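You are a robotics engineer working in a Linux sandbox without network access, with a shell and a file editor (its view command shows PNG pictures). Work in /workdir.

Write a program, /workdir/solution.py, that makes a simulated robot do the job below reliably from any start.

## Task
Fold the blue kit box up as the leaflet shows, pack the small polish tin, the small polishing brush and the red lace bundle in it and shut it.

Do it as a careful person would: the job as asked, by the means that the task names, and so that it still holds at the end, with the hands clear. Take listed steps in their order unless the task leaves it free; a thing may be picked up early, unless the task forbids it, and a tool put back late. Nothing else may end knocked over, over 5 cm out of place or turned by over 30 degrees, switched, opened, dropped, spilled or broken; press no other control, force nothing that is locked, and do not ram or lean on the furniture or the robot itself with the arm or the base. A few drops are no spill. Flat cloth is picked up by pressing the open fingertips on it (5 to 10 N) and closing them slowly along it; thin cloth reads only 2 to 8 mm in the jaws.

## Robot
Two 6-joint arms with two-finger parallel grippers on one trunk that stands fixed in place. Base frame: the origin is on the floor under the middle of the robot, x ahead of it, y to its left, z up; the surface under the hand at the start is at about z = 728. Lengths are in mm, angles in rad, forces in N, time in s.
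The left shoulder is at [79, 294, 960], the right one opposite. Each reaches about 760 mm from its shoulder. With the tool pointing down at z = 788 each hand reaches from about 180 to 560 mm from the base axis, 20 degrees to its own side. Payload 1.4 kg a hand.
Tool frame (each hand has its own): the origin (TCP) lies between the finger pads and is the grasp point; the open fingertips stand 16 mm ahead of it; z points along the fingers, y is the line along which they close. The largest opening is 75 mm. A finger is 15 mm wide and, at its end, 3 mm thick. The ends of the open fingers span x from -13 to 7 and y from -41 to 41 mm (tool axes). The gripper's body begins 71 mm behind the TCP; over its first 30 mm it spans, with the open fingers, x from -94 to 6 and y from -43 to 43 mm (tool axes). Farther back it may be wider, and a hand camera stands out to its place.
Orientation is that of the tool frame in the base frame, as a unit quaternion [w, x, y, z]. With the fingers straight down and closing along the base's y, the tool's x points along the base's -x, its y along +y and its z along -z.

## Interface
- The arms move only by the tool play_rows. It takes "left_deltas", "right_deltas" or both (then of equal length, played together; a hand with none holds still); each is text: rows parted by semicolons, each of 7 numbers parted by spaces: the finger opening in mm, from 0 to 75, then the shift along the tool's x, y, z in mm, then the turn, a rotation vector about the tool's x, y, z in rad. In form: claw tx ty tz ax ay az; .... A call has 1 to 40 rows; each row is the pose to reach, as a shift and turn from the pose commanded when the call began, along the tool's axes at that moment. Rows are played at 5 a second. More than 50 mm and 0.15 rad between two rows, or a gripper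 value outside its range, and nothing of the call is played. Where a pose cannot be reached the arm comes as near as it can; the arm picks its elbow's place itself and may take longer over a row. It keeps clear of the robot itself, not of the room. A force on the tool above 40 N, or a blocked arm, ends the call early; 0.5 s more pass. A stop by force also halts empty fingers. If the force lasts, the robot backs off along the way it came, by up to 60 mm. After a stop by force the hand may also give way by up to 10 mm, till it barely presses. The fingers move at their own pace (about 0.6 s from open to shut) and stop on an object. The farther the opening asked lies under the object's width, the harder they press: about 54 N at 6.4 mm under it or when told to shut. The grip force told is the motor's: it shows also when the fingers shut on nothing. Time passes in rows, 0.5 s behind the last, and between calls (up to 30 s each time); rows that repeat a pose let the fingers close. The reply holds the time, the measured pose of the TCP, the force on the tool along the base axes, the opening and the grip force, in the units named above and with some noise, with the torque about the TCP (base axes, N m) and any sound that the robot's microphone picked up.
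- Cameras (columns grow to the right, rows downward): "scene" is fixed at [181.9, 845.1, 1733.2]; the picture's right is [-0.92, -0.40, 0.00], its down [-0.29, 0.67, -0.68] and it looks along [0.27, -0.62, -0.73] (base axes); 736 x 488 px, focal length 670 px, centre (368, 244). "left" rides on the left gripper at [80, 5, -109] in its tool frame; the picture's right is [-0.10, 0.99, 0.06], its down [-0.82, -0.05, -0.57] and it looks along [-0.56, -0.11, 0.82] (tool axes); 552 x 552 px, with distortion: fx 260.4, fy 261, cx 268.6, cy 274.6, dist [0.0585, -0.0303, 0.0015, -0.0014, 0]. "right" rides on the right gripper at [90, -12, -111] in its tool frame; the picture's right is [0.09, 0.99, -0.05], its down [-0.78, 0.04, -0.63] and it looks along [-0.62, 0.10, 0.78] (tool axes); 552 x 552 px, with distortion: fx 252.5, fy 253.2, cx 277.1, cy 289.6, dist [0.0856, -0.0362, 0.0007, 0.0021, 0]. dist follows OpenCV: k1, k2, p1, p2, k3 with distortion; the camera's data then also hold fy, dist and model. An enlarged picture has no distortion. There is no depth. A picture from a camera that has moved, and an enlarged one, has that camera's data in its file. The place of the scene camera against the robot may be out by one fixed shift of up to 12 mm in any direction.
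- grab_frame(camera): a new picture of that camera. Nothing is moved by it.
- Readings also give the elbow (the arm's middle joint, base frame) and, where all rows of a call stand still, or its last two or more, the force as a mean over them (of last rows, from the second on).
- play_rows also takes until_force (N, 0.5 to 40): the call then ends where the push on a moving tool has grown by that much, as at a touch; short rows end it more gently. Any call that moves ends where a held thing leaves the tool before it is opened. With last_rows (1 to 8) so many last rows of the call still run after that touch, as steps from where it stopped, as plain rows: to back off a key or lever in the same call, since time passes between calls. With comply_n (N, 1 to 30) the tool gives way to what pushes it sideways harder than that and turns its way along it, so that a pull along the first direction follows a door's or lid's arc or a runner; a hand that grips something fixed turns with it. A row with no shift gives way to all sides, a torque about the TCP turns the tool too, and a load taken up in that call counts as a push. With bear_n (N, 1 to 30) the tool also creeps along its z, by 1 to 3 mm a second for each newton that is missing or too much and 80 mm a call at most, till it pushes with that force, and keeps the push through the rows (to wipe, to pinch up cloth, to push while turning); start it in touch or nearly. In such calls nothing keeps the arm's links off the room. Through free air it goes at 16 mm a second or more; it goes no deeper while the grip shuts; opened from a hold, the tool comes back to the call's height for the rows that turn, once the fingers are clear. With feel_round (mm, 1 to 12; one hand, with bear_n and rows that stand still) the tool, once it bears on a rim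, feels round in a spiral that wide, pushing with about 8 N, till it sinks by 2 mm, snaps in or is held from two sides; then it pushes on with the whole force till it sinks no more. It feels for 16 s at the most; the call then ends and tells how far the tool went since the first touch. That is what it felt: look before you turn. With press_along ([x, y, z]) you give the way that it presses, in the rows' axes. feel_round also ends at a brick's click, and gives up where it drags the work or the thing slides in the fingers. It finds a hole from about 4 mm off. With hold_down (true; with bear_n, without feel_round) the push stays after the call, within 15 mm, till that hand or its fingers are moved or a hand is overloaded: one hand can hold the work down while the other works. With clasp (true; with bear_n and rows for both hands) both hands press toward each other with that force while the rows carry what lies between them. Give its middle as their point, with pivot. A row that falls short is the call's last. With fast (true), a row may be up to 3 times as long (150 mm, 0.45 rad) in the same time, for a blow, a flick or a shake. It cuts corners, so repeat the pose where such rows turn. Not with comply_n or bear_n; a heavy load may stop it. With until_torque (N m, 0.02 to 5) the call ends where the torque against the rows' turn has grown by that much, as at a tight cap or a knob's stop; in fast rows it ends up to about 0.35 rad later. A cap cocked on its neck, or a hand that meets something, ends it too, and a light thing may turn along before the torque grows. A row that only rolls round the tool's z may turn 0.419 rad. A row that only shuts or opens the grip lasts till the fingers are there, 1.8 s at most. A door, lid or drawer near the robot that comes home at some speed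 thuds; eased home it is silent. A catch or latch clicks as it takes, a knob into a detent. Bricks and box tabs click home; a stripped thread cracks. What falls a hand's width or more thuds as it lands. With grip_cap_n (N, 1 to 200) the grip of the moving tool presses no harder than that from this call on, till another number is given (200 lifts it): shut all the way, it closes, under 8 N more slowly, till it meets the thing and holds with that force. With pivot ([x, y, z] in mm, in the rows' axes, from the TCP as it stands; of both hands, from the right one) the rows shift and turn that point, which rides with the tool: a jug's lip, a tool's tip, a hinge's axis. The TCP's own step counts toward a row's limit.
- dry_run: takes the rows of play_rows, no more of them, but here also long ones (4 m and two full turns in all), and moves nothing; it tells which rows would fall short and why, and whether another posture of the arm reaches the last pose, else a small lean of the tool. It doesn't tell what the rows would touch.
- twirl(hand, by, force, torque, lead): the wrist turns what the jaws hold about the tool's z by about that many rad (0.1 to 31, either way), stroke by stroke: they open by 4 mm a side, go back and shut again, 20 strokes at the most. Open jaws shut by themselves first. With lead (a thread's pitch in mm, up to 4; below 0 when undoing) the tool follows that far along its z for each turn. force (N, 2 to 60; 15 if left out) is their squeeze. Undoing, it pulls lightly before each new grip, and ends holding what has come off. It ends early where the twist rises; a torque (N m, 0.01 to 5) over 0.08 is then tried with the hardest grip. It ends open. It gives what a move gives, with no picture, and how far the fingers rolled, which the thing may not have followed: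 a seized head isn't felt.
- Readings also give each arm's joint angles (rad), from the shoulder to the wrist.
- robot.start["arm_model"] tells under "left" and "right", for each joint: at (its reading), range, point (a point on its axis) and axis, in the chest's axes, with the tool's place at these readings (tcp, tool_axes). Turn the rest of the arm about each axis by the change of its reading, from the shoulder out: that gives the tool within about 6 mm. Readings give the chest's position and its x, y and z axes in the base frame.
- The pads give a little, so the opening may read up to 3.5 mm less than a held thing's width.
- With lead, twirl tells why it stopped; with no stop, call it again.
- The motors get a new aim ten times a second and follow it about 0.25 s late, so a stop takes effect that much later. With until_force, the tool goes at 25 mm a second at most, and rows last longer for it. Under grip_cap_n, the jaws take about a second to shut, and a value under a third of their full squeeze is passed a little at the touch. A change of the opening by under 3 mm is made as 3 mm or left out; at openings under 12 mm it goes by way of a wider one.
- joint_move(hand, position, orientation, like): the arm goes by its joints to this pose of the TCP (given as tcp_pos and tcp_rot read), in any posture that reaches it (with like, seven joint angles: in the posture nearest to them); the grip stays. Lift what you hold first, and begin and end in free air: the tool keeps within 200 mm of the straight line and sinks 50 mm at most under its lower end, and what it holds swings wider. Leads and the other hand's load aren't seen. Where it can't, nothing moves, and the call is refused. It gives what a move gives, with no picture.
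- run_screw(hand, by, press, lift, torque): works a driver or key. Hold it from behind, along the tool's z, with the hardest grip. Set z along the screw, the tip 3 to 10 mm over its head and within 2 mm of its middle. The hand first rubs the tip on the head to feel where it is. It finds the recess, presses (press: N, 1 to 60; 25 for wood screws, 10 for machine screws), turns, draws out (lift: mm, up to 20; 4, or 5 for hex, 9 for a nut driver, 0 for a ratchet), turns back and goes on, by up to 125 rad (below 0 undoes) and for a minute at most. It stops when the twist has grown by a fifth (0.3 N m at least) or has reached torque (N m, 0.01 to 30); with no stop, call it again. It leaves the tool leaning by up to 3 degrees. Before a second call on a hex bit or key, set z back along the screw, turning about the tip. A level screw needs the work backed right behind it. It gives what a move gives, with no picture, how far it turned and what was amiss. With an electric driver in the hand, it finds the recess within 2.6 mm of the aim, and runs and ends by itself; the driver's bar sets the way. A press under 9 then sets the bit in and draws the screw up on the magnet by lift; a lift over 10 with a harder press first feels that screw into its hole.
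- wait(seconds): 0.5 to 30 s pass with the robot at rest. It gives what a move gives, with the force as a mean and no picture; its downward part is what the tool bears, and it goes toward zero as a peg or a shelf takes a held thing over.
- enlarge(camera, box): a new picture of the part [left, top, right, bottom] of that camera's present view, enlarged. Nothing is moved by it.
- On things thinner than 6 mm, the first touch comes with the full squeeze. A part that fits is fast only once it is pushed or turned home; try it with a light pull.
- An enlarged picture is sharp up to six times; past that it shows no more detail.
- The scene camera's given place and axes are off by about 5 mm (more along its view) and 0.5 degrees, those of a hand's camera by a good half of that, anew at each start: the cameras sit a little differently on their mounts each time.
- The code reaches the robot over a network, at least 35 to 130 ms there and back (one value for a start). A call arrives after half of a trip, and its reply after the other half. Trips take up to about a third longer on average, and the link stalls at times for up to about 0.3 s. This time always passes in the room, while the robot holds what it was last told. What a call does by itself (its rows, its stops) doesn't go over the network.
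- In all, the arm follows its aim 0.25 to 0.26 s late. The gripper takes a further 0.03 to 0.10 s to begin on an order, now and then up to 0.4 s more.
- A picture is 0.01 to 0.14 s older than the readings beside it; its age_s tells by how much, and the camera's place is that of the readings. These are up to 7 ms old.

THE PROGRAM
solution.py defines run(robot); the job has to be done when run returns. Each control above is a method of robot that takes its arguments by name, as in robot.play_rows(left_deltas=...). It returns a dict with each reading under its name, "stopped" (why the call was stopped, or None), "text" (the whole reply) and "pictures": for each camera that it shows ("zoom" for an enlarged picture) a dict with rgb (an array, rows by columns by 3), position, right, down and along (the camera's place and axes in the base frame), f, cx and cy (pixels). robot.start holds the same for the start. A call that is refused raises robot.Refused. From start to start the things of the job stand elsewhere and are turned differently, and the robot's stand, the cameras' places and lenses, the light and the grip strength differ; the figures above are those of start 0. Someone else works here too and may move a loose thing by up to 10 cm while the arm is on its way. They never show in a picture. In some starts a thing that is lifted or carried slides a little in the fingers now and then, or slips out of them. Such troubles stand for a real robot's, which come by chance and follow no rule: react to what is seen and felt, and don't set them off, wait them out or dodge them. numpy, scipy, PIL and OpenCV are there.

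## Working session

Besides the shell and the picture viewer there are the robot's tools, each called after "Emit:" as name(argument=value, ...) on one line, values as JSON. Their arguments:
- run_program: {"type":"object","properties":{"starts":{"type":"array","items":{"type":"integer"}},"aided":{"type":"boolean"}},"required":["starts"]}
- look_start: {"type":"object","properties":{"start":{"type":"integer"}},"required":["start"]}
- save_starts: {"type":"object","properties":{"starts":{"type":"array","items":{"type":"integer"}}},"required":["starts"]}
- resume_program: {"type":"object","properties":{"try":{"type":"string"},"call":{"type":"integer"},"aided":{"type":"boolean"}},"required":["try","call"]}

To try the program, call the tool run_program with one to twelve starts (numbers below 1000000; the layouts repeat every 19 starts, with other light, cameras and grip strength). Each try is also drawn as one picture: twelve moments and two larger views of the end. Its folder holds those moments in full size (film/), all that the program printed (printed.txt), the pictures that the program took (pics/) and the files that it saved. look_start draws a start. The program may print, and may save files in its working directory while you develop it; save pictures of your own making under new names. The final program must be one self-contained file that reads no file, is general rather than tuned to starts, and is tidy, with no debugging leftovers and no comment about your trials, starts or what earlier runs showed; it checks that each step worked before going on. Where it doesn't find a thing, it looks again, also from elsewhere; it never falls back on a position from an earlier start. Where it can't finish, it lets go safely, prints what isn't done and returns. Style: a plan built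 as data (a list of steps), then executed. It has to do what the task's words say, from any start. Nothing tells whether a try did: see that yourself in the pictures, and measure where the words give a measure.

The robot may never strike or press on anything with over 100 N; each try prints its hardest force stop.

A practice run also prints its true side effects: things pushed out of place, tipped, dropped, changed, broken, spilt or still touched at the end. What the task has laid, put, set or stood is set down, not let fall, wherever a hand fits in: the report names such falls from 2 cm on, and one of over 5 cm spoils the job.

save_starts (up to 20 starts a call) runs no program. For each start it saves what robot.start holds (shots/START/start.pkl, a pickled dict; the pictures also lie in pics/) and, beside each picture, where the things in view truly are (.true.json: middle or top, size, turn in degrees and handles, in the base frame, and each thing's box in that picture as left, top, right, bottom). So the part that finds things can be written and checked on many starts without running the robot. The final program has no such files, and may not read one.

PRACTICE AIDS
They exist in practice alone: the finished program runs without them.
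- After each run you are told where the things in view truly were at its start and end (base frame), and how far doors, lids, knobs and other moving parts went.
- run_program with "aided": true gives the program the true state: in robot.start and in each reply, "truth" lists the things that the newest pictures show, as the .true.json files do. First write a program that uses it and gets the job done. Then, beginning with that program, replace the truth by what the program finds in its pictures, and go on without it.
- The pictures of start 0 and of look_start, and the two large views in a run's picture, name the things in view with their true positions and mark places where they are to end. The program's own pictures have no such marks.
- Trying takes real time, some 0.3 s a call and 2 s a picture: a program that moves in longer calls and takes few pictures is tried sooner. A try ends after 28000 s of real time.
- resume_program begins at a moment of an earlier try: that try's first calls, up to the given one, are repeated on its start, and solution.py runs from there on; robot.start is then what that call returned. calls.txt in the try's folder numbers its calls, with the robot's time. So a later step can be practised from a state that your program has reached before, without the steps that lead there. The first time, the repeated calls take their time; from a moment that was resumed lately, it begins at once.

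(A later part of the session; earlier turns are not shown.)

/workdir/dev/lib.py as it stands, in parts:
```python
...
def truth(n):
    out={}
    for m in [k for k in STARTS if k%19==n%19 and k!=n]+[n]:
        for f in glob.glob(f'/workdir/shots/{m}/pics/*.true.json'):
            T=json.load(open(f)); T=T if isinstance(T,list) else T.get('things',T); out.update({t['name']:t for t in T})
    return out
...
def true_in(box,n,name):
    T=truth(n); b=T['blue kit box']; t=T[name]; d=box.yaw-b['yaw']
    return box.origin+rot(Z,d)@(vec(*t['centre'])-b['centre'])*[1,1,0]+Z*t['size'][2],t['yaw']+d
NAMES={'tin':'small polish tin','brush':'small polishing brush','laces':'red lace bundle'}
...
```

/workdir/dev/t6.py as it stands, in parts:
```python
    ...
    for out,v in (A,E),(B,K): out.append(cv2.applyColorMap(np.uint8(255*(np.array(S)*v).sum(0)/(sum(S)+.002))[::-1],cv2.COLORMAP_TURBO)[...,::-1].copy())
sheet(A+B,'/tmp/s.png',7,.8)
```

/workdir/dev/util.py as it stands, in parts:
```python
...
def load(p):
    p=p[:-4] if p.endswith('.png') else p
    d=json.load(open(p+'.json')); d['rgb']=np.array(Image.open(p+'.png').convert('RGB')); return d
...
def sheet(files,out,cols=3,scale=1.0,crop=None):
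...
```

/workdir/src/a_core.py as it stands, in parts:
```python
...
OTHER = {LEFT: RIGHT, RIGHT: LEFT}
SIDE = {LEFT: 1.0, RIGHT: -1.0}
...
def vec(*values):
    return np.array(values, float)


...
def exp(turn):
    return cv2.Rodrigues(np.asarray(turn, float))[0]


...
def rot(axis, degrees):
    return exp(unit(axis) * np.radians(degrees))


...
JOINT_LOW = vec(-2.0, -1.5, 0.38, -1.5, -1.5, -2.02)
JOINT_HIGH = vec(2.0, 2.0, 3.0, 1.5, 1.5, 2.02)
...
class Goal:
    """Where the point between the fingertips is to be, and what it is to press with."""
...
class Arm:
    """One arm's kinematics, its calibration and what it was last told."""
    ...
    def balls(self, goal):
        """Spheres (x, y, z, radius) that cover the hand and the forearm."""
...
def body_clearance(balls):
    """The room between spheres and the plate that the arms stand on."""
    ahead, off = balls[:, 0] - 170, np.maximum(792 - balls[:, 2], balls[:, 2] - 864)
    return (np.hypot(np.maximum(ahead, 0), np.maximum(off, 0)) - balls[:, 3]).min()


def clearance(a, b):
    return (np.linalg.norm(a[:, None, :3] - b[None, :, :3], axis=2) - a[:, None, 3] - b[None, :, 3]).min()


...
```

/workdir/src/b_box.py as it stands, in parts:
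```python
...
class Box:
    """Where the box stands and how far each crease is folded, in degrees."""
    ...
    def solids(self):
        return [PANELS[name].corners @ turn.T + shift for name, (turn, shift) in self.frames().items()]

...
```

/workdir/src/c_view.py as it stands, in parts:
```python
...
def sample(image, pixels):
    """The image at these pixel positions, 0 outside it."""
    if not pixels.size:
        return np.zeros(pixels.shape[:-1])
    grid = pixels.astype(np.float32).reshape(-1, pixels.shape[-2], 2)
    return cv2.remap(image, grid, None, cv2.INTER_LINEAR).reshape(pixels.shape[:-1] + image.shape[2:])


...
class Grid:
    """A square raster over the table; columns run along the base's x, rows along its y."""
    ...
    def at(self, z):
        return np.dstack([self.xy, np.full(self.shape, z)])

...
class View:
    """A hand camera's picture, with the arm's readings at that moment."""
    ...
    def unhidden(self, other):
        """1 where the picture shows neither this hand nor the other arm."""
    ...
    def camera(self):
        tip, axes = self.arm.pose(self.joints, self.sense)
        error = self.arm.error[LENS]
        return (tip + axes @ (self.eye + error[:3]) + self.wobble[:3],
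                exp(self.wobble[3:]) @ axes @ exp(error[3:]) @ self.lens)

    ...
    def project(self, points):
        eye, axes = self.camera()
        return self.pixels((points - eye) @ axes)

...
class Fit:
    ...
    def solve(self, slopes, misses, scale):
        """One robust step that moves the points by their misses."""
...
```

```bash
cd /workdir && for r in 029 032 040 041; do echo == $r; cat runs/${r}_*/printed.txt | cut -c1-220 | head -90; done
```

```text
== 029
## 5 ears right
  (40.0, 87.0) r [ 70.9 -97.9  12.3] lag [-0.2 -2.1 -0.3] F [-0.8  0.6  0. ] gap 0.0
  (65.2, 86.5) r [ 59.  -86.4  14.9] lag [ 2.3 -1.5 -0.9] F [-0.6  0.8  0. ] gap 0.0
  (94.1, 86.7) r [ 55.2 -70.7  20.4] lag [ 2.7 -2.9 -2.4] F [-0.3  1.   0. ] gap 0.0
  (113.8, 84.7) r [ 56.3 -56.4  24. ] lag [ 3.3 -3.6 -2. ] F [0.1 1.  0. ] gap 0.0
  (149.8, 80.5) r [ 70.9 -33.8  22.8] lag [-0.8 -2.1 -2.8] F [0.7 0.7 0. ] gap 0.0
rel [395.0, 35.0, 741.0] -90.6 0 {'right front ear': 89.2, 'left side': 86.9, 'right side': 80.1, 'left back ear': -12.8, 'left front ear': -12.8, 'right back ear': -13.1}
  (41.2, 85.4) r [70.3 98.5  7.7] lag [0.4 1.5 4.3] F [-0.8 -0.6  0. ] gap 0.0
  (64.7, 84.0) r [59.7 87.7 10.6] lag [1.5 0.2 3.4] F [-0.6 -0.8  0. ] gap 0.0
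  (101.0, 84.2) r [57.4 70.7 14.7] lag [0.5 2.9 3.3] F [-0.3 -1.   0. ] gap 0.0
  (124.6, 83.3) r [59.3 54.6 17. ] lag [0.3 5.4 5. ] F [ 0.1 -1.   0. ] gap 0.0
  (157.3, 77.7) r [73.  31.2 16.5] lag [-2.9  4.7  3.5] F [ 0.7 -0.7  0. ] gap 0.0
rel [395.0, 35.0, 741.0] -90.6 0 {'right back ear': 90.4, 'left side': 86.9, 'right side': 76.6, 'left back ear': -12.8, 'left front ear': -12.8, 'right front ear': 85.3}
## 6 ears left
  !! left body 23 table 59 [-0.33, 0.25, 2.63, 0.12, -0.51, -2.02]
  (40.1, 86.7) l [ 71.3 -99.7  11.2] lag [-0.6 -0.3  0.8] F [-0.8  0.6  0. ] gap 0.0
  (65.5, 85.5) l [ 59.9 -87.5  13.8] lag [ 1.4 -0.3  0.2] F [-0.6  0.8  0. ] gap 0.0
  (97.8, 85.2) l [ 55.4 -69.8  18.7] lag [ 2.5 -3.7 -0.7] F [-0.3  1.   0. ] gap 0.0
  (115.3, 83.3) l [ 57.4 -55.5  23.3] lag [ 2.2 -4.4 -1.3] F [0.1 1.  0. ] gap 0.0
  (147.2, 80.2) l [ 70.2 -35.   22. ] lag [-0.1 -0.9 -2. ] F [0.7 0.7 0. ] gap 0.0
rel [395.0, 35.0, 741.0] -90.6 0 {'left front ear': 90.0, 'right side': 76.6, 'right front ear': 85.3, 'right back ear': 90.4, 'left side': 79.9, 'left back ear': -12.8}
  (43.2, 82.5) l [69.7 98.6  8.9] lag [1.  1.5 3.1] F [-0.8 -0.6  0. ] gap 0.0
  (69.8, 83.6) l [59.1 87.7 11. ] lag [2.1 0.2 3. ] F [-0.6 -0.8  0. ] gap 0.0
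  (97.8, 84.0) l [55.1 72.2 15.2] lag [2.8 1.4 2.8] F [-0.3 -1.   0. ] gap 0.0
  (119.6, 81.7) l [59.3 57.5 19.4] lag [0.4 2.4 2.6] F [ 0.1 -1.   0. ] gap 0.0
  (152.6, 78.0) l [72.3 32.7 18.1] lag [-2.2  3.1  1.9] F [ 0.7 -0.7  0. ] gap 0.0
rel [395.0, 35.0, 741.0] -90.6 0 {'left back ear': 87.6, 'right side': 76.6, 'right front ear': 85.3, 'right back ear': 90.4, 'left side': 76.5, 'left front ear': 84.3}
## 7 tip -1 17 48
  !! right body 116 table 91 [0.49, 1.09, 0.8, 1.53, 0.17, -0.5]
   l [ 97.2 -20.9  19.4] lag [0.8 0.9 0.6] F [0. 0. 0.] gap 2.2
   r [ 96.9 -19.4  20. ] lag [ 1.1 -0.6  0. ] F [0. 0. 0.] gap 2.2
  (20, 15.7) r [ 96.7 -36.9  35.4] lag [ 1.3  7.8 -0.7] F [ 0.   0.  -2.5] gap 2.2
  (30, 27.5) r [ 96.7 -44.2  40.6] lag [1.3 8.7 0.2] F [ 0.  0. -3.] gap 2.2
  !! right body 5 table 93 
  (48, 45.6) r [ 97.1 -57.9  49.5] lag [ 0.9  8.8 -1. ] F [ 0.  0. -3.] gap 2.2
[('', 46), ('tin', 0), ('inside', None), ('le', 0), ('left side', 88.8), ('right side', 88.9), ('left front ear', 85.7), ('right front ear', 85.7), ('right back ear', 90.4), ('left back ear', 87.5), ('front wall', 45.6),
  !! right body 5 table 62 
rel [396.0, 36.0, 741.0] -91.1 0 {'left side': 87.6, 'right side': 87.7, 'left back ear': 87.5, 'right front ear': 84.7, 'left front ear': 84.3, 'right back ear': 90.4, 'front wall': 22.3, 'wall top': 1.4}
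rel [396.0, 36.0, 741.0] -91.1 0 {'left side': 87.6, 'right side': 87.7, 'left back ear': 87.5, 'right front ear': 84.7, 'left front ear': 84.3, 'right back ear': 90.4, 'front wall': 22.3, 'wall top': 1.4}
== 032
## 9 squeeze right
  [90.0, 69.9, 110.2, None, 89.6, 89.1, 89.2] r [ 26.1 -64.4  17.3] lag [-1.1  1.4 -1.3] F [0. 0. 0.] gap 8.6
  [90.0, 70.2, 109.9, None, 89.6, 89.1, 89.2] r [ 25.3 -64.5  17.8] lag [-0.3  1.5 -1.8] F [0. 0. 0.] gap 8.6
  [90.0, 70.3, 109.9, None, 89.6, 89.1, 89.2, 8.6] l [ 56.3 -59.8  51.3] lag [-1.3 -0.2 -3.3] F [0. 0. 0.] gap 0.0
  [90.0, 70.3, 109.8, None, 89.6, 89.1, 89.2, 8.6] l [ 57.3 -59.8  50.2] lag [-2.3 -0.2 -2.2] F [ 0.  0. -5.] gap 0.0
  [90.0, 70.3, 109.8, None, 89.6, 89.1, 89.2, 8.6] l [ 57.9 -59.4  49.3] lag [-2.9 -0.6 -1.3] F [  0.   0. -10.] gap 0.0
  [90.0, 70.4, 109.7, None, 89.6, 89.1, 89.2, 8.6] l [ 58.  -59.3  49.2] lag [-3.  -0.7 -1.2] F [  0.   0. -15.] gap 0.0
  [90.0, 70.6, 109.6, None, 89.6, 89.1, 89.2, 8.6] l [ 59.1 -60.4  47.5] lag [-4.1  0.4  0.5] F [  0.   0. -20.] gap 0.0
  [90.0, 70.7, 109.4, None, 89.6, 89.1, 89.2, 8.6] l [ 60.6 -63.   44.1] lag [-5.6  3.   3.9] F [  0.   0. -25.] gap 0.0
  [89.9, 71.0, 109.2, None, 89.6, 89.1, 89.2, 8.6] l [ 60.5 -63.2  43.3] lag [-5.5  3.2  4.7] F [  0.   0. -30.] gap 0.0
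clock: 338.9
left_tcp_pos: [332.6, 104.2, 797.8]
left_tcp_rot: [0.006, 0.136, 0.963, -0.234]
left_force: [1.4, 3.0, 32.3]
left_mean force: [1.36, 2.32, 32.3]
left_wrist_torque: [-0.27, -0.12, -0.09]
left_opening: 0.0
left_grip_force: 38.9
left_joint angles: [0.387, 0.518, 0.0, 2.018, 0.469, 1.115, 0.138]
left_elbow: [199.8, 243.1, 1189.1]
right_tcp_pos: [330.4, 2.9, 770.7]
right_tcp_rot: [0.099, -0.689, 0.707, 0.125]
right_force: [-3.9, -3.2, 0.6]
right_mean force: [-3.66, -3.2, 1.12]
right_wrist_torque: [-0.1, 0.15, -0.08]
right_opening: 8.6
right_grip_force: 35.5
right_joint angles: [0.812, 0.677, 0.0, 1.775, 0.476, 1.328, -0.707]
right_elbow: [187.7, -165.1, 1166.1]
chest position: [-0.5, 0.2, 960.0]
chest axes: [[1.0, 0.0, 0.0004], [0.0, 1.0, 0.0], [-0.0004, 0.0, 1.0]]
  >> heard: click, click
  [89.9, 84.4, 94.7, None, 89.6, 89.1, 89.2] r [ 25.3 -64.4  17.8] lag [-0.3  1.4 -1.8] F [0. 0. 0.] gap 39.6
  [89.4, 84.4, 94.7, None, 89.6, 89.1, 89.2] r [ 25.3 -64.4  17.8] lag [-0.3  1.4 -1.8] F [0. 0. 0.] gap 39.6
  [89.4, 84.4, 94.7, None, 89.6, 89.1, 89.2] r [ 24.  -63.6  73.2] lag [ 1.   0.6 -3.2] F [0. 0. 0.] gap 39.6
rel [395.0, 36.0, 741.0] -90.6 0 {'wall top': 84.4, 'left front ear': 89.6, 'inner wall': 94.7, 'front wall': 89.4, 'right front ear': 89.6, 'left side': 89.2, 'right side': 89.1, 'left back ear': 87.4, 'right back ear':
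== 040
## 11 wings
  [18.4, -0.0, 0.0, 0.2, -0.0] r [100.8 172.6  39.4] lag [-0.1  0.1 -4. ] F [0. 0. 0.] gap 50.2
  [18.1, -1.2, 33.4, 32.4, -0.0] r [101.6 162.3  45.7] lag [7.1 6.7 1.2] F [0. 0. 0.] gap 2.2
   l [100.4 162.   45.7] lag [8.3 7.  1.2] F [0. 0. 0.] gap 2.2
  [18.8, -1.0, 101.3, 34.5, -0.0] r [ 80.4 166.4  56.1] lag [ 6.7  0.1 -1.8] F [0. 0. 0.] gap 2.2
  [19.1, -0.7, 56.9, 101.8, -0.0] r [105.9 166.7  51.2] lag [-2.2  0.8  0.3] F [0. 0. 0.] gap 2.2
 [387.0, 33.0, 741.0] -91.0 0 {'right lid wing': 53.9, 'left lid wing': 53.7, 'left back ear': 86.9, 'right back ear': 89.7, 'back wall': 18.6, 'right side': 89.7, 'left side': 89.3, 'wall top': 84.4, 'inner wall': 94.7}
## 12 wing right
  [17.9, 0.0, 53.9, 53.7, 0.0] l [ 28.3 133.7   3. ] lag [-3.3  2.8  0. ] F [  0.   0. -16.] gap 0.0
  [17.9, 0.0, 84.8, 53.7, 0.0] r [ 96.1 179.2  25.1] lag [-1.2  1.2  3.1] F [-2.7 -0.2  0.2] gap 0.0
  [17.9, 0.0, 126.4, 53.7, 0.0] r [ 80.  179.4  20.9] lag [-2.5  1.   2.5] F [-4.8  0.3 -3.3] gap 0.0
  [17.9, 0.0, 167.5, 53.7, 0.0] r [ 72.3 179.4   7.8] lag [-4.1  0.8  4.1] F [-2.4 -0.8 -4.7] gap 0.0
  167.6 r [ 72.3 179.4   7.8] lag [-4.1  0.8  4.1] F [-2.4 -0.8 -4.7] gap 0.0
rel [389.0, 32.0, 741.0] -91.1 0 {'back wall': 17.6, 'right lid wing': 99.1, 'left back ear': 86.9, 'left lid wing': 53.7, 'right back ear': 89.7, 'left side': 89.2, 'right side': 89.6, 'inner wall': 94.7, 'wall top': 84
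## 13 wing left
  [17.5, 0.0, 99.1, 53.7, 0.0] r [ 27.1 134.1   0.9] lag [-2.1  2.4  2.1] F [  0.   0. -16.] gap 0.0
  [17.5, 0.0, 99.1, 85.7, 0.0] l [ 95.7 177.8  23.4] lag [-0.9  2.6  4.8] F [-2.9  0.1  0.8] gap 0.0
  [17.5, 0.0, 99.1, 91.0, 0.0] l [ 92.5 179.5  12.5] lag [-15.    0.9  10.8] F [-5.   0.3 -2.9] gap 0.0
  [17.5, 0.0, 99.1, 88.4, 0.0] l [ 91.3 179.1   4.4] lag [-23.1   1.1   7.5] F [-4.7 -0.  -7.1] gap 0.0
  88.4 l [ 91.6 179.2   4.3] lag [-23.4   1.    7.6] F [-4.7 -0.  -7.1] gap 0.0
rel [389.0, 33.0, 741.0] -91.7 0 {'left lid wing': 53.7, 'back wall': 17.4, 'right lid wing': 99.1, 'right back ear': 89.6, 'left back ear': 86.9, 'right side': 89.6, 'left side': 89.2, 'front wall': 89.4}
== 041
## 13 wing left
  [17.5, 0.0, 99.1, 53.7, 0.0] r [ 27.3 134.1   1. ] lag [-2.3  2.4  2. ] F [  0.   0. -16.] gap 0.0
   70 62 r21.9 [1. 0.] 63.8
   82 75 r22.1 [1.8 0. ] 76.3
   95 90 r22.9 [2.3 0.2] 90.6
   110 109 r25.2 [2.7 0.1] 114.3
   129 134 r29.5 [ 2.7 -0.6] 144.4
   154 173 r54.8 [ 0.4 -3.9] 79.5
  79.5 l [ 39.  164.3   7.2] lag [28.5 15.9  5.5] F [-5.1  0.  -4.4] gap 0.0
rel [389.0, 33.0, 741.0] -91.1 0 {'back wall': 17.4, 'left lid wing': 60.8, 'right lid wing': 99.1, 'right back ear': 89.6, 'left back ear': 86.9, 'right side': 89.6, 'left side': 89.2, 'front wall': 89.4}
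## 14 back right
  [17.8, -0.0, 99.1, 60.8, 0.0] r [ 65.8 252.9  39.7] lag [-1.8 -3.3 -4.2] F [0. 0. 0.] gap 50.4
  [36.1, 5.8, 99.1, 60.8, 0.0] r [ 58.7 218.8 103.7] lag [1.2 0.7 3.1] F [ 0.  -0.9  1.2] gap 50.4
  [60.9, 10.4, 99.1, 60.9, 0.7] r [ 41.  143.2 165. ] lag [-0.8  3.   4. ] F [-0.  -1.4  0.6] gap 50.4
  [90.5, 11.1, 99.0, 61.0, 0.9] r [ 32.   41.9 182.3] lag [-2.   6.7  3.7] F [ 0.  -1.5 -0.2] gap 50.4
  [87.1, 10.3, 99.0, 61.0, 2.0] r [ 32.2  50.5 186. ] lag [-2.2 -3.1 -3.8] F [0. 0. 0.] gap 1.9
  [66.7, 11.0, 99.0, 61.0, 37.3] r [ 32.8 103.7 178.1] lag [-2.8  0.4 -1.6] F [0. 0. 0.] gap 2.2
  [53.4, 7.7, 99.0, 61.0, 78.8] r [ 33.3 140.3 156.1] lag [-3.3 -0.5 -0.1] F [0. 0. 0.] gap 2.2
  [28.4, 18.3, 99.0, 61.0, 109.3] r [ 33.5 175.9 116.9] lag [-3.5  2.4  2.3] F [0. 0. 0.] gap 1.9
 [390.0, 33.0, 741.0] -91.1 0 {'lid flap': 109.3, 'left side': 89.2, 'inner wall': 94.7, 'front wall': 89.4, 'right lid wing': 99.0, 'wall top': 84.4, 'lid': 18.5, 'left back ear': 87.6, 'right front ear': 89.6, 'back wa
 [390.0, 33.0, 741.0] -91.1 0 {'left side': 89.2, 'inner wall': 94.7, 'wall top': 84.4, 'front wall': 89.4, 'left back ear': 87.6, 'right lid wing': 99.0, 'lid flap': 61.5, 'back wall': 40.4, 'right front ear': 89.6, 'li
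## 15 lower right
  [89.4, 84.3, 94.7, None, None, 89.6, 90.7] l [ 92.  -72.8  13.1] lag [-14.    9.6  19.9] F [ 0.  0. -6.] gap 5.8
  [40.4, 5.7, 99.0, None, 61.4] r [ 58.   95.9 120.4] lag [ 2.  11.   4.8] F [-0.  -1.9  0.5] gap 0.0
  [40.4, 5.7, 99.0, None, None] r [ 61.   23.6 119. ] lag [-1.  23.8 10.4] F [-0.  -2.9 -0.8] gap 0.0
  [40.4, 5.7, 99.0, None, None] r [ 62.5  -0.4 107.2] lag [-2.5 27.  14.4] F [-0.  -3.  -1.7] gap 0.0
  [40.4, None, 99.0, 61.0, None] r [ 67.6 -16.5  94.3] lag [-7.6 28.3 17.4] F [-0.  -2.6 -2.3] gap 0.0
  [40.4, None, 99.0, 61.0, None] r [ 70.  -23.8  82.9] lag [-10.   23.3  16. ] F [ 0.  -2.1 -2.8] gap 0.0
  [40.4, None, 99.0, 61.0, None] r [ 72.4 -31.4  69.2] lag [-12.4  22.9  17.3] F [-0.  -1.5 -3.1] gap 0.0
 [384.0, 27.0, 741.0] -76.1 0 {'right front ear': 89.6, 'left side': 90.7, 'right side': 89.6, 'wall top': 84.3, 'inner wall': 94.7, 'front wall': 89.4, 'right back ear': 90.1, 'left back ear': 87.4, 'back wall': 40.0, '
## 16 tuck right
  !! left body -10 table 67 
  [39.7, 5.7, 99.0, None, None] l [ 51.6 -67.4  41. ] lag [-1.5  4.3  7.5] F [  0.   0. -12.] gap 8.2
  [39.7, 5.7, 99.0, None, None] l [ 51.7 -68.   43.3] lag [-1.6  5.   5.3] F [  0.   0. -12.] gap 7.9
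  [39.6, 5.7, 99.0, None, None] l [ 52.3 -67.6  44.1] lag [-2.3  4.6  4.5] F [  0.   0. -12.] gap 7.9
  [39.6, 5.7, 99.0, None, None] l [ 52.1 -67.2  45.1] lag [-2.1  4.2  3.4] F [  0.   0. -12.] gap 7.7
  [39.6, 5.7, 99.0, None, None] r [ 69.7 -36.6  61.4] lag [-9.7 25.5 19.7] F [ 0.  -1.9 -4.6] gap 0.0
  [39.6, 5.7, 99.0, None, None] r [ 70.1 -37.6  54.2] lag [-10.1  24.2  21.4] F [-0.  -1.5 -4.8] gap 0.0
  [39.6, 5.7, 99.0, None, None] r [ 70.3 -37.1  50.3] lag [-10.3  21.8  19.7] F [-0.  -1.2 -4.9] gap 0.0
  [39.6, 5.7, 99.0, None, None] r [ 69.7 -36.9  47.1] lag [-9.7 20.6 18.5] F [ 0.  -1.  -4.9] gap 0.0
 [391.0, 26.0, 741.0] -76.7 0 {'left front ear': 89.6, 'right front ear': 89.6, 'right side': 89.6, 'wall top': 84.3, 'front wall': 89.4, 'inner wall': 94.7, 'left side': 90.7, 'right back ear': 90.0, 'left back ear': 87
  [39.4, None, 99.0, None, None] r [ 67.5 -42.8  47.1] lag [-9.9 20.5 18.5] F [ 0.  -1.  -4.9] gap 0.0
  [39.4, None, 99.0, None, None] r [ 71.8 -36.7  38.3] lag [-11.8  19.   20.1] F [ 0.  -0.6 -6. ] gap 0.0
  [39.0, None, 99.0, None, None] r [ 73.  -35.6  27.7] lag [-13.   17.1  21.8] F [ 0. -0. -8.] gap 0.0
  [38.7, None, 99.0, None, None] r [ 82.9 -42.1  11.3] lag [-22.9  23.6  38.2] F [  0.  -0. -15.] gap 0.0
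  [38.7, None, 99.0, None, None] r [ 84.2 -43.7   9.6] lag [-24.2  25.2  39.9] F [ -0.  -0. -22.] gap 0.0
[36.5, None, 99.0, None, None]
[36.5, None, 99.0, None, None]
[36.5, None, 99.0, None, None]
 [398.0, 9.0, 741.0] -77.9 0 {'wall top': 84.4, 'front wall': 89.4, 'inner wall': 94.7, 'left side': 90.7, 'right front ear': 89.9, 'right side': 88.7, 'right back ear': 90.0, 'left back ear': 87.3, 'back wall': 36.5, 'r
```

```bash
cd /workdir/dev && cat > t7.py <<'E'
from lib import *
HAND0=np.array([[0,-1,0],[-1,0,0],[0,0,-1.]]).T
def aim(lean=0,az=0,spin=0): return rot(Z,az)@rot(Y,lean)@rot(Z,spin-az)@HAND0
B=rot(Z,-90); c=vec(0,0,730)
def goal(h,P,R): M=B@np.diag([-SIDE[h],1,1]); return Goal(c+M@vec(*P),M@R@np.diag([1,-SIDE[h],1]),0)
s=pickle.load(open('/workdir/shots/0/start.pkl','rb')); arms={h:Arm(h,s) for h in HANDS}
for a in arms.values(): a.gap=0
V={h:View(s['pictures'][h],arms[h],arms[OTHER[h]]) for h in HANDS}
grid=Grid((490,0),vec(310,560),20); pts=grid.at(740); C={}
need=np.minimum(np.linalg.norm(pts[...,:2]-[60,300],axis=-1),np.linalg.norm(pts[...,:2]-[60,-300],axis=-1))<730
for Xo in (110,180,260,340,420):
  for Yo in (300,370,440,510,560):
    for sp in (-60,0,40,90,120):
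      for lean,z in ((0,200),(0,170),(15,190),(25,190)):
        G={h:goal(h,(Xo,Yo,z),aim(lean,-90,sp)) for h in HANDS}; q={h:arms[h].solve(G[h]) for h in HANDS}
        if min(np.minimum(q[h]-JOINT_LOW,JOINT_HIGH-q[h]).min() for h in HANDS)<.1: continue
        b=[arms[h].balls(G[h]) for h in HANDS]
        if clearance(*b)<50 or body_clearance(b[0])<20: continue
        for h in HANDS: arms[h].joints=q[h]
        w=0
        for h in HANDS:
            v=V[h]; v.joints=q[h]; v.free=v.unhidden(arms[OTHER[h]]); e=v.camera()[0]
            seen=cv2.erode(np.uint8(sample(v.free,v.project(pts))>.5),np.ones((5,5)))
            w=w+seen*np.clip(((e[2]-730)/np.linalg.norm(e-pts,axis=-1)-.6)/.25,0,1)
        C[Xo,Yo,z,lean,sp]=w; break
print(len(C))
f=lambda t:((1-np.exp(-1.3*t))*need).sum()/need.sum()
for n in (5,6):
    S=[]
    for it in range(4*n):
        if len(S)==n: S.pop(0)
        t=sum(C[k] for k in S); S.append(max(C,key=lambda k:f(t+C[k])))
    t=sum(C[k] for k in S); print(S,f(t),(t[need]<.5).mean(),(t[need]<1).mean())
    print('\n'.join(''.join(str(min(9,int(x*2))) if m else ' ' for x,m in zip(r,mm)) for r,mm in zip(t.T[::-2,::-1],need.T[::-2,::-1])))
E
time python3 t7.py
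```

```text
94
[(340, 300, 200, 0, 0), (180, 560, 190, 15, 90), (420, 560, 190, 15, 90), (180, 440, 200, 0, 90), (420, 440, 200, 0, 90)] 0.8173561219184892 0.03848431024274719 0.2143280047365305
      1111110022111                 1122200111111       
12221111111111222221111111   111111122232111111111222000
22222222211122222222211123222222112223333222112222222000
22222222331111222222331111111113333422222113333322222000
44444444411111554444422222222222244444455111134444444000
44444444422111555444422222222222244444555111244444444000
44444444422211544444422222211112244444555112244444444000
44455444444202444444444200000024444444444024444445554000
55555544422213544555522222101222244555445312244455555332
33355564422111356655533222222222255556653111244655553111
33344466421113554455533222222222255564445111134664443111
34444444445535444443334422212124453344444535554444444433
44444444444336654444333322222233333444445643344444444443
44444444333335545444333312222111333344455533333344444444
33333333333334444443331111111111133344444233333333333222
33333333333224443333331001111000123333334222333333333222
[(260, 300, 200, 0, 0), (340, 440, 200, 0, -60), (420, 560, 190, 15, 90), (180, 440, 200, 0, 90), (420, 440, 200, 0, 90), (180, 560, 190, 15, 90)] 0.8578707757422576 0.03315571343990527 0.12551805802249852
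      1111111122211                 1122211111111       
12222222222211333221111111   111111122333111222222222000
22222222222233333322211123222222112223444333222222222000
22222233542222444332331111111113333433444224444432222000
44444445533333766666422222222222244466667333355544444000
44444444644333777666522222222222244666777333466444444000
44444444444433766664422233311222244466777334466444444000
44444445566424666644444200000024444446666246677544444000
44445555554435764444433333212233354444467534577555546433
44477777756333555444533334444433355444455335577777774221
44555578865533332266643344444433356662223135578875555111
33355666667735444444445534444335554444444537776666553333
33336666664336654444444334555343344444445643366666633333
33333666533335545444333333333333333344455533335566333333
11111333333334444443333333111333333344444233333333111000
11111333333224443333333222111222333333334222333333111000
real	0m2.641s
user	0m2.502s
sys	0m0.124s
```

```bash
cd /workdir/dev && cat > t8.py <<'E'
from lib import *
ims=[]
names={}
for n in range(19):
    T=truth(n); im=np.full((330,420,3),235,np.uint8); px=lambda p:(int(210-p[1]/3),int(330-p[0]/3))
    b=T['blue kit box']; box=Box((*b['centre'][:2],0),b['yaw'])
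    for s in box.solids(): cv2.fillConvexPoly(im,cv2.convexHull(np.array([px(p) for p in s])),(90,120,220))
    for s in Box((400,0,0),-90).solids(): cv2.polylines(im,[cv2.convexHull(np.array([px(p) for p in s]))],True,(170,170,170))
    for k,t in T.items():
        if 'blue kit' in k or 'size' not in t or 'centre' not in t: continue
        names.setdefault(k,[]).append((n,t['size'],[round(x) for x in t['centre']]))
        R=rot(Z,t.get('yaw',0))[:2,:2]; q=[vec(*t['centre'][:2])+R@(vec(*t['size'][:2])*s/2) for s in ((1,1),(1,-1),(-1,-1),(-1,1))]
        cv2.polylines(im,[np.array([px(p) for p in q])],True,(0,150,0) if k in NAMES.values() else (200,0,0),2 if k in NAMES.values() else 1)
    cv2.putText(im,str(n),(5,20),0,.7,(0,0,0),2); im[:,-1]=0; im[-1]=0; ims.append(im)
for k,v in names.items(): print(k,len(v),v[0])
sheet(ims,'/tmp/s.png',5,.9)
E
python3 t8.py
```

```text
small polish tin 19 (0, [51.0, 51.0, 19.0], [587, 336, 738])
small polishing brush 19 (0, [86.0, 30.0, 22.0], [352, -152, 739])
red lace bundle 19 (0, [80.0, 27.0, 18.0], [429, 255, 737])
shaped foam pad 8 (0, [178.0, 67.0, 10.0], [496, -303, 733])
red lock pin 1 (5, [28.0, 65.0, 18.0], [392, -337, 737])
```

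View /tmp/s.png

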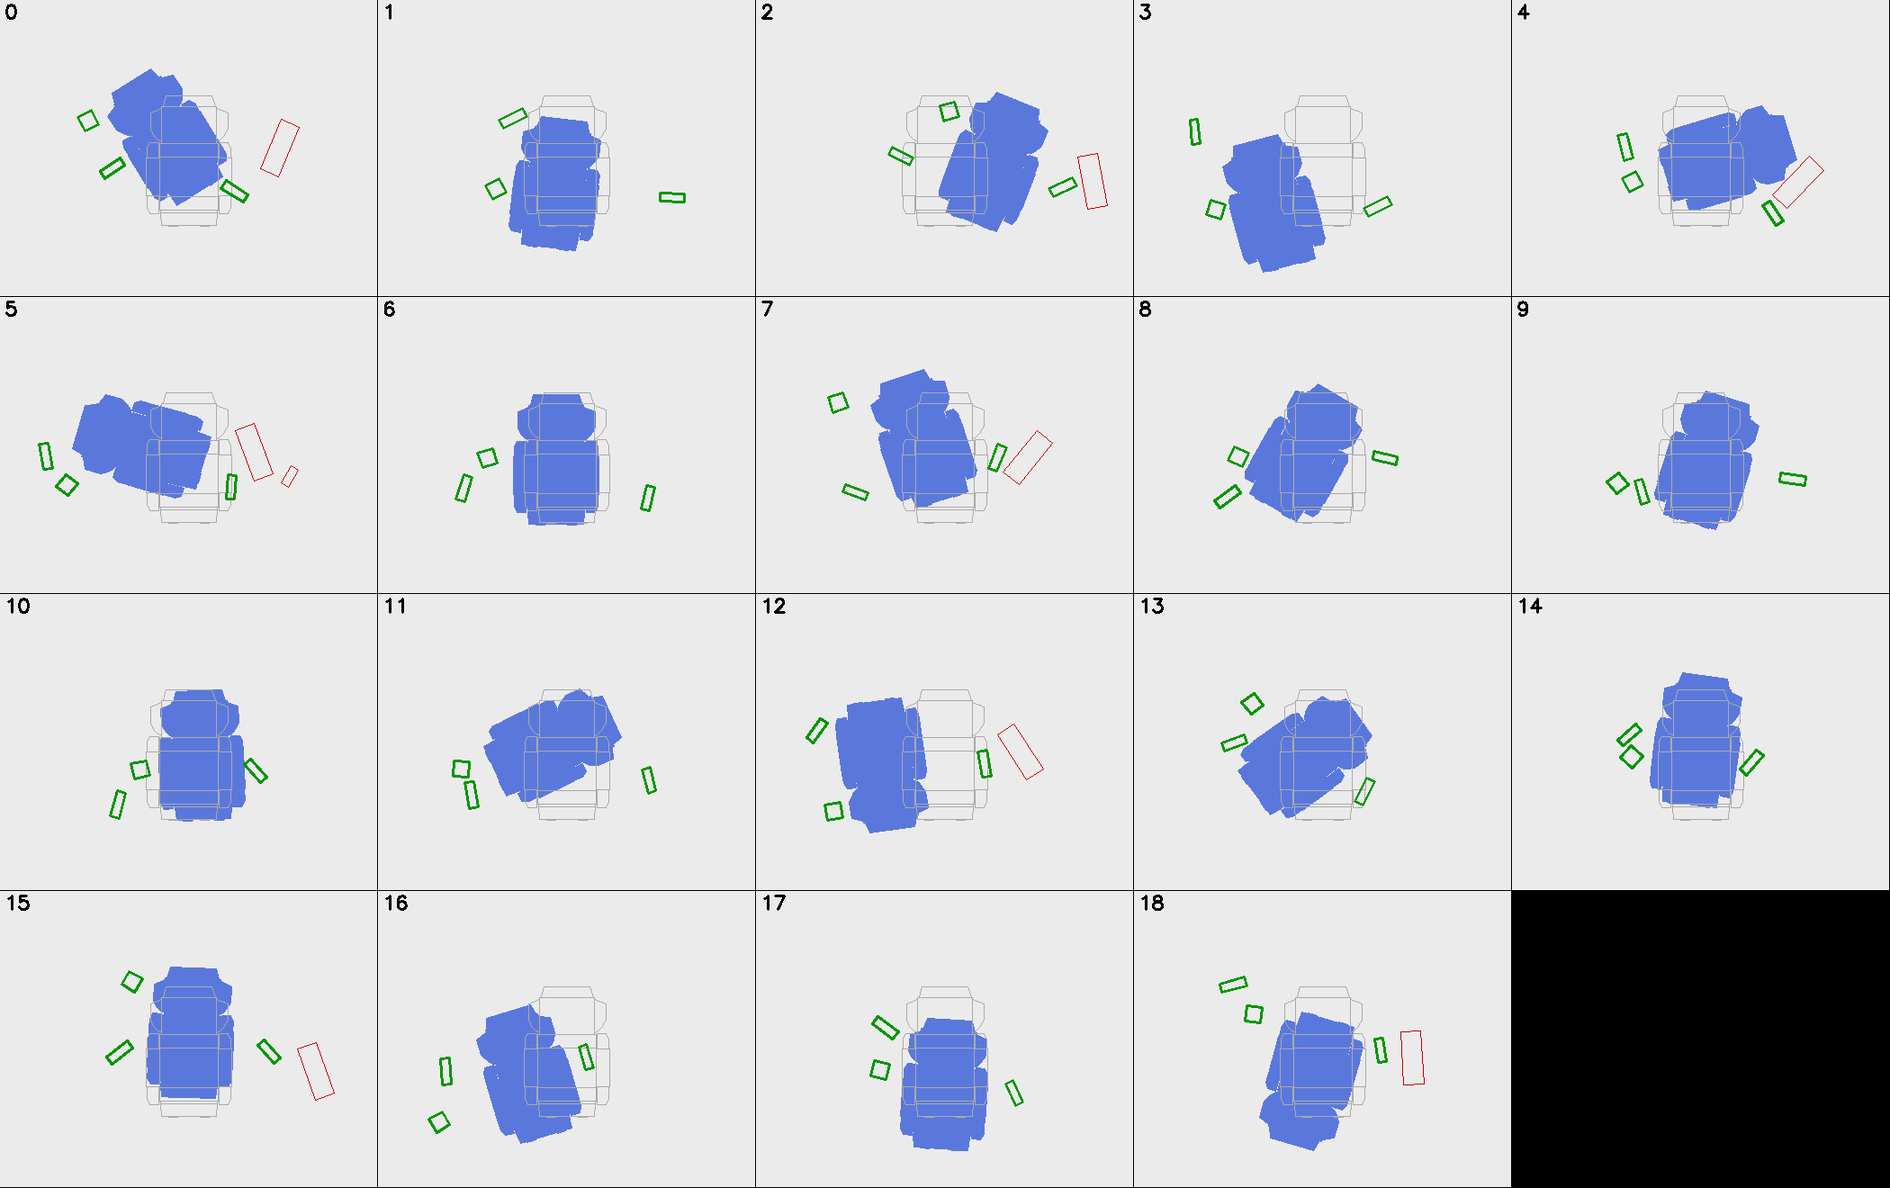

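```bash
cd /workdir && df -h . | tail -1; grep -h '>>' runs/0[34]*/printed.txt | sort | uniq -c; grep -l 'left the tool' runs/*/printed.txt; grep -h -i 'cut short\|short' runs/*/printed.txt | cut -c1-250 | sort | uniq | head; ls runs/042*/pics | head -8; head -5 runs/042*/calls.txt | cut -c1-200; python3 -c "
import pickle
s=pickle.load(open('shots/6/start.pkl','rb')); print(s.keys()); print(s['pictures']['left'].keys())
for h in ('left','right'): print([j['range'] for j in s['arm_model'][h]['joints']] if 'joints' in s['arm_model'][h] else s['arm_model'][h])
"; cat runs/045*/printed.txt | head -24 | cut -c1-170;  cat runs/042*/printed.txt | head -14 | cut -c1-170
```

```text
/dev/vda        252G  2.5G   79G   4% /
      1   >> heard: click, click
      1   >> stopped in row 3 (right hand): the held thing left the tool; the commanded pose is now the measured one
runs/030_start6/printed.txt
runs/031_start6/printed.txt
    raise Failed(f'a move was cut short ({reply["stopped"] or short[0]})')
 22, 23, 24, 25, 26, 27, 28, 29, 30, 31, 32, 33, 34, 35, 36, 37, 38, 39, 40 (row 14: the arm would meet the robot's body; short by 8.0 mm and 0.0 rad; no clear posture reaches the last pose from here)
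 22, 23, 24, 25, 26, 27, 28, 29, 30, 31, 32, 33, 34, 35, 36, 37, 38, 39, 40 (row 17: the arm would meet the robot's body; short by 7.0 mm and 0.0 rad; no clear posture reaches the last pose from here)
<run_path>.Failed: a move was cut short (left hand out of reach, approached as far as the arm can: row 22 (row 22: joint 4 at its end (1 is at the shoulder); short by 8.0 mm and 0.0 rad))
<run_path>.Failed: a move was cut short (left hand out of reach, approached as far as the arm can: row 6 (row 6: the arm would meet the other arm; short by 2.0 mm and 0.052 rad))
<run_path>.Failed: a move was cut short (right hand out of reach, approached as far as the arm can: row 24 (row 24: the arm would meet the robot's body; short by 7.0 mm and 0.0 rad))
<run_path>.Failed: a move was cut short (stopped in row 18 (right hand): the arm was blocked (hand on something outside); the commanded pose is now the measured one)
<run_path>.Failed: a move was cut short (stopped in row 3 (right hand): the held thing left the tool; the commanded pose is now the measured one)
["right hand out of reach, approached as far as the arm can: row 1 (row 1: the arm would meet the robot's body; short by 18.0 mm and 0.017 rad)"]
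["right hand out of reach, approached as far as the arm can: row 16 (row 16: the arm would meet the robot's body; short by 12.0 mm and 0.105 rad)"]
269_right.json
269_right.png
286_left.json
286_left.png
299_zoom.json
299_zoom.png
305_right.json
305_right.png
1 2.8 s play_rows
2 2.9 s grab_frame
3 3.1 s grab_frame
4 6.8 s play_rows
5 6.9 s grab_frame
dict_keys(['stopped', 'text', 'clock', 'left_tcp_pos', 'left_tcp_rot', 'left_force', 'left_wrist_torque', 'left_opening', 'left_grip_force', 'left_joint angles', 'left_elbow', 'right_tcp_pos', 'right_tcp_rot', 'right_force', 'right_wrist_torque', 'right_opening', 'right_grip_force', 'right_joint angles', 'right_elbow', 'chest position', 'chest axes', 'pictures', 'arm_model'])
dict_keys(['position', 'right', 'down', 'along', 'f', 'cx', 'cy', 'fy', 'dist', 'model', 'age_s', 'rgb'])
{'at': [0.16441, 0.08255, 0.0, 1.86541, 1.19555, 1.57778, 0.16005], 'range': [[-2.58309, 3.01942], [-1.53589, 2.05949], [0.0, 0.0], [0.03491, 3.05433], [-1.53589, 1.53589], [0.03491, 3.10669], [-2.05949, 2.05949]], 'point': [[60.0, 300.0, -40.9], [79.7, 296.7, 0.0], [79.7, 296.7, 0.0], [101.2, 293.1, 263.1], [347.7, 252.2, 228.6], [386.6, 245.8, 154.6], [347.6, 252.5, 119.4]], 'axis': [[0.0, 0.0, -1.0], [0.1636, 0.9865, 0.0], [0.0, 0.0, 0.0], [0.1636, 0.9865, 0.0], [0.1636, 0.9865, 0.0], [0.9865, -0.1636, -0.002], [0.0008, -0.0072, 1.0]], 'slides': [False, False, False, False, False, False, False], 'tcp': [303.5, 253.7, -11.6], 'tool_axes': [[-1.0, 0.0044, 0.0008], [0.0044, 1.0, 0.0072], [-0.0008, 0.0072, -1.0]]}
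{'at': [0.78243, 0.30997, 0.0, 1.58999, 1.24407, 1.57621, 0.76568], 'range': [[-2.58309, 3.01942], [-1.53589, 2.05949], [0.0, 0.0], [0.03491, 3.05433], [-1.53589, 1.53589], [0.03491, 3.10669], [-2.05949, 2.05949]], 'point': [[60.0, -300.0, -40.9], [74.2, -285.9, 0.0], [74.2, -285.9, 0.0], [131.3, -229.1, 251.4], [309.5, -52.0, 229.0], [337.4, -24.3, 154.9], [309.4, -52.3, 119.7]], 'axis': [[0.0, 0.0, 1.0], [-0.705, 0.7092, 0.0], [0.0, 0.0, 0.0], [-0.705, 0.7092, 0.0], [-0.705, 0.7092, 0.0], [-0.7092, -0.705, 0.0024], [0.0021, -0.0054, -1.0]], 'slides': [False, False, False, False, False, False, False], 'tcp': [265.7, -53.8, -11.4], 'tool_axes': [[-0.9999, -0.0168, -0.002], [-0.0168, 0.9998, -0.0055], [0.0021, -0.0054, -1.0]]}
## 15 lower right
  [89.6, 84.3, 96.2, None, 89.6, None, 89.3] l [ 78.5 -64.   41.7] lag [ 0.5  0.8 -0.2] F [0. 0. 0.] gap 8.9
   l [ 79.7 -63.7  40.2] lag [-0.7  0.5  1.3] F [ 0.  0. -8.] gap 8.9
  ('107.1 r88', [73.9, 12.1, 60.9]) r [  4.8  98.  132.4] lag [3.2 7.5 6.9] F [ 0.  -1.2  0. ] gap 40.1
  ('78.3 r94', [88.3, 13.3, 60.9]) r [ -0.2  52.9 140.1] lag [0.3 5.7 3.6] F [ 0.  -1.7  0. ] gap 40.1
      B [1.1 0.5 0.6] [ 0.  -0.4  0. ] 8.9
  ('63.9 r96', [90.6, 24.5, 60.9]) r [  0.9  29.5 134.6] lag [-0.7  1.3  2.2] F [-0.1 -1.6 -0.5] gap 40.1
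      B [0.6 1.2 0.7] [ 0.1 -0.5  0.1] 8.9
  ('51.9 r99', [90.6, 36.5, 60.9]) r [ -0.2  11.1 125.9] lag [0.6 1.1 0.1] F [-0.1 -1.2 -0.9] gap 40.1
      B [0.5 1.  0.6] [ 0.2 -0.4  0. ] 8.9
  ('41.2 r98', [90.6, 47.8, 60.9]) r [  1.   -1.6 112.5] lag [-0.6 -1.5  1.1] F [ 0.4 -0.9 -0.9] gap 40.1
      B [-0.   1.4  0.6] [ 0.2 -0.4  0.1] 8.9
  ('32.0 r99', [90.5, 57.7, 60.9]) r [  0.1 -11.5 100.3] lag [-0.2 -0.9 -0.1] F [ 0.4 -0.7 -0.8] gap 40.1
      B [1.  0.2 0.3] [ 0.2 -0.4 -0.1] 8.9
  ('26.8 r98', [90.5, 62.7, 60.9]) r [ -1.6 -15.6  92.3] lag [ 1.2 -3.6 -3.9] F [ 0.2 -0.7 -1.3] gap 40.1
 [391.0, 33.0, 741.0] -90.6 0 lf=61 l=63 llw=101 ls=89 wt=84 iw=96 fw=90 rlw=99 rs=90 bw=90 lbe=90
## 16 tuck right
      B [-0.1  0.2 -0.4] [-0.   0.1 -0. ] 8.9
  ('24.2 r102', [89.0, 66.7, 63.9]) r [ -0.3 -61.4  88.1] lag [-2.   6.5  1.9] F [-0.1  0.1 -1.7] gap 40.1
      B [-0.1 -1.8 -0.9] [-0.4  0.1 -0.1] 8.9
  ('23.0 r95', [84.8, 74.2, 76.5]) r [  1.2 -54.4  77.7] lag [-1.4 -2.6  1.2] F [-1.   2.7 -2.7] gap 40.3
      B [-0.2 -2.6 -0.9] [-0.6  0.  -0.1] 8.9
  ('24.9 r91', [84.8, 74.5, 93.7]) r [  1.2 -48.5  74.9] lag [-1.4 -4.3  1.1] F [-0.8  4.1 -2.1] gap 40.3
      B [-0.1 -3.6 -1.2] [-0.7  0.  -0.1] 8.9
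## 13 wing left
  [17.4, 0.0, 99.1, 53.7, 0.0] r [ 26.6 134.6   1.3] lag [-1.6  1.9  1.7] F [  0.   0. -16.] gap 0.0
   70 58 r21.8 [0.3 0.3] 61.8
   78 71 r21.6 [0.5 0.5] 72.6
   91 86 r21.1 [0.7 0.7] 87.5
   106 96 r20.5 [1.  1.3] 99.4
   116 109 r20.9 [1.  1.9] 116.6
   129 132 r20.4 [1.  1.7] 147.6
   152 158 r24.6 [1.  1.2] 172.0
  172.0 l [ 70.3 178.2   8.7] lag [-0.9  2.   3.6] F [-4.8  0.  -6.9] gap 0.0
rel [390.0, 33.0, 741.0] -91.1 0 {'back wall': 17.4, 'right lid wing': 99.1, 'left lid wing': 100.7, 'right back ear': 89.6, 'left back ear': 86.9, 'right side': 89.6, 'l
## 14 back right
  [17.6, -0.1, 99.1, None, 0.0] r [ 66.1 252.5  39.9] lag [-2.  -3.1 -4.3] F [0. 0. 0.] gap 50.4
  [35.6, 5.7, 99.1, 100.7, 0.0] r [ 59.5 219.8 104.7] lag [ 0.4 -0.2  2.1] F [ 0.  -0.9  1.2] gap 50.4
```

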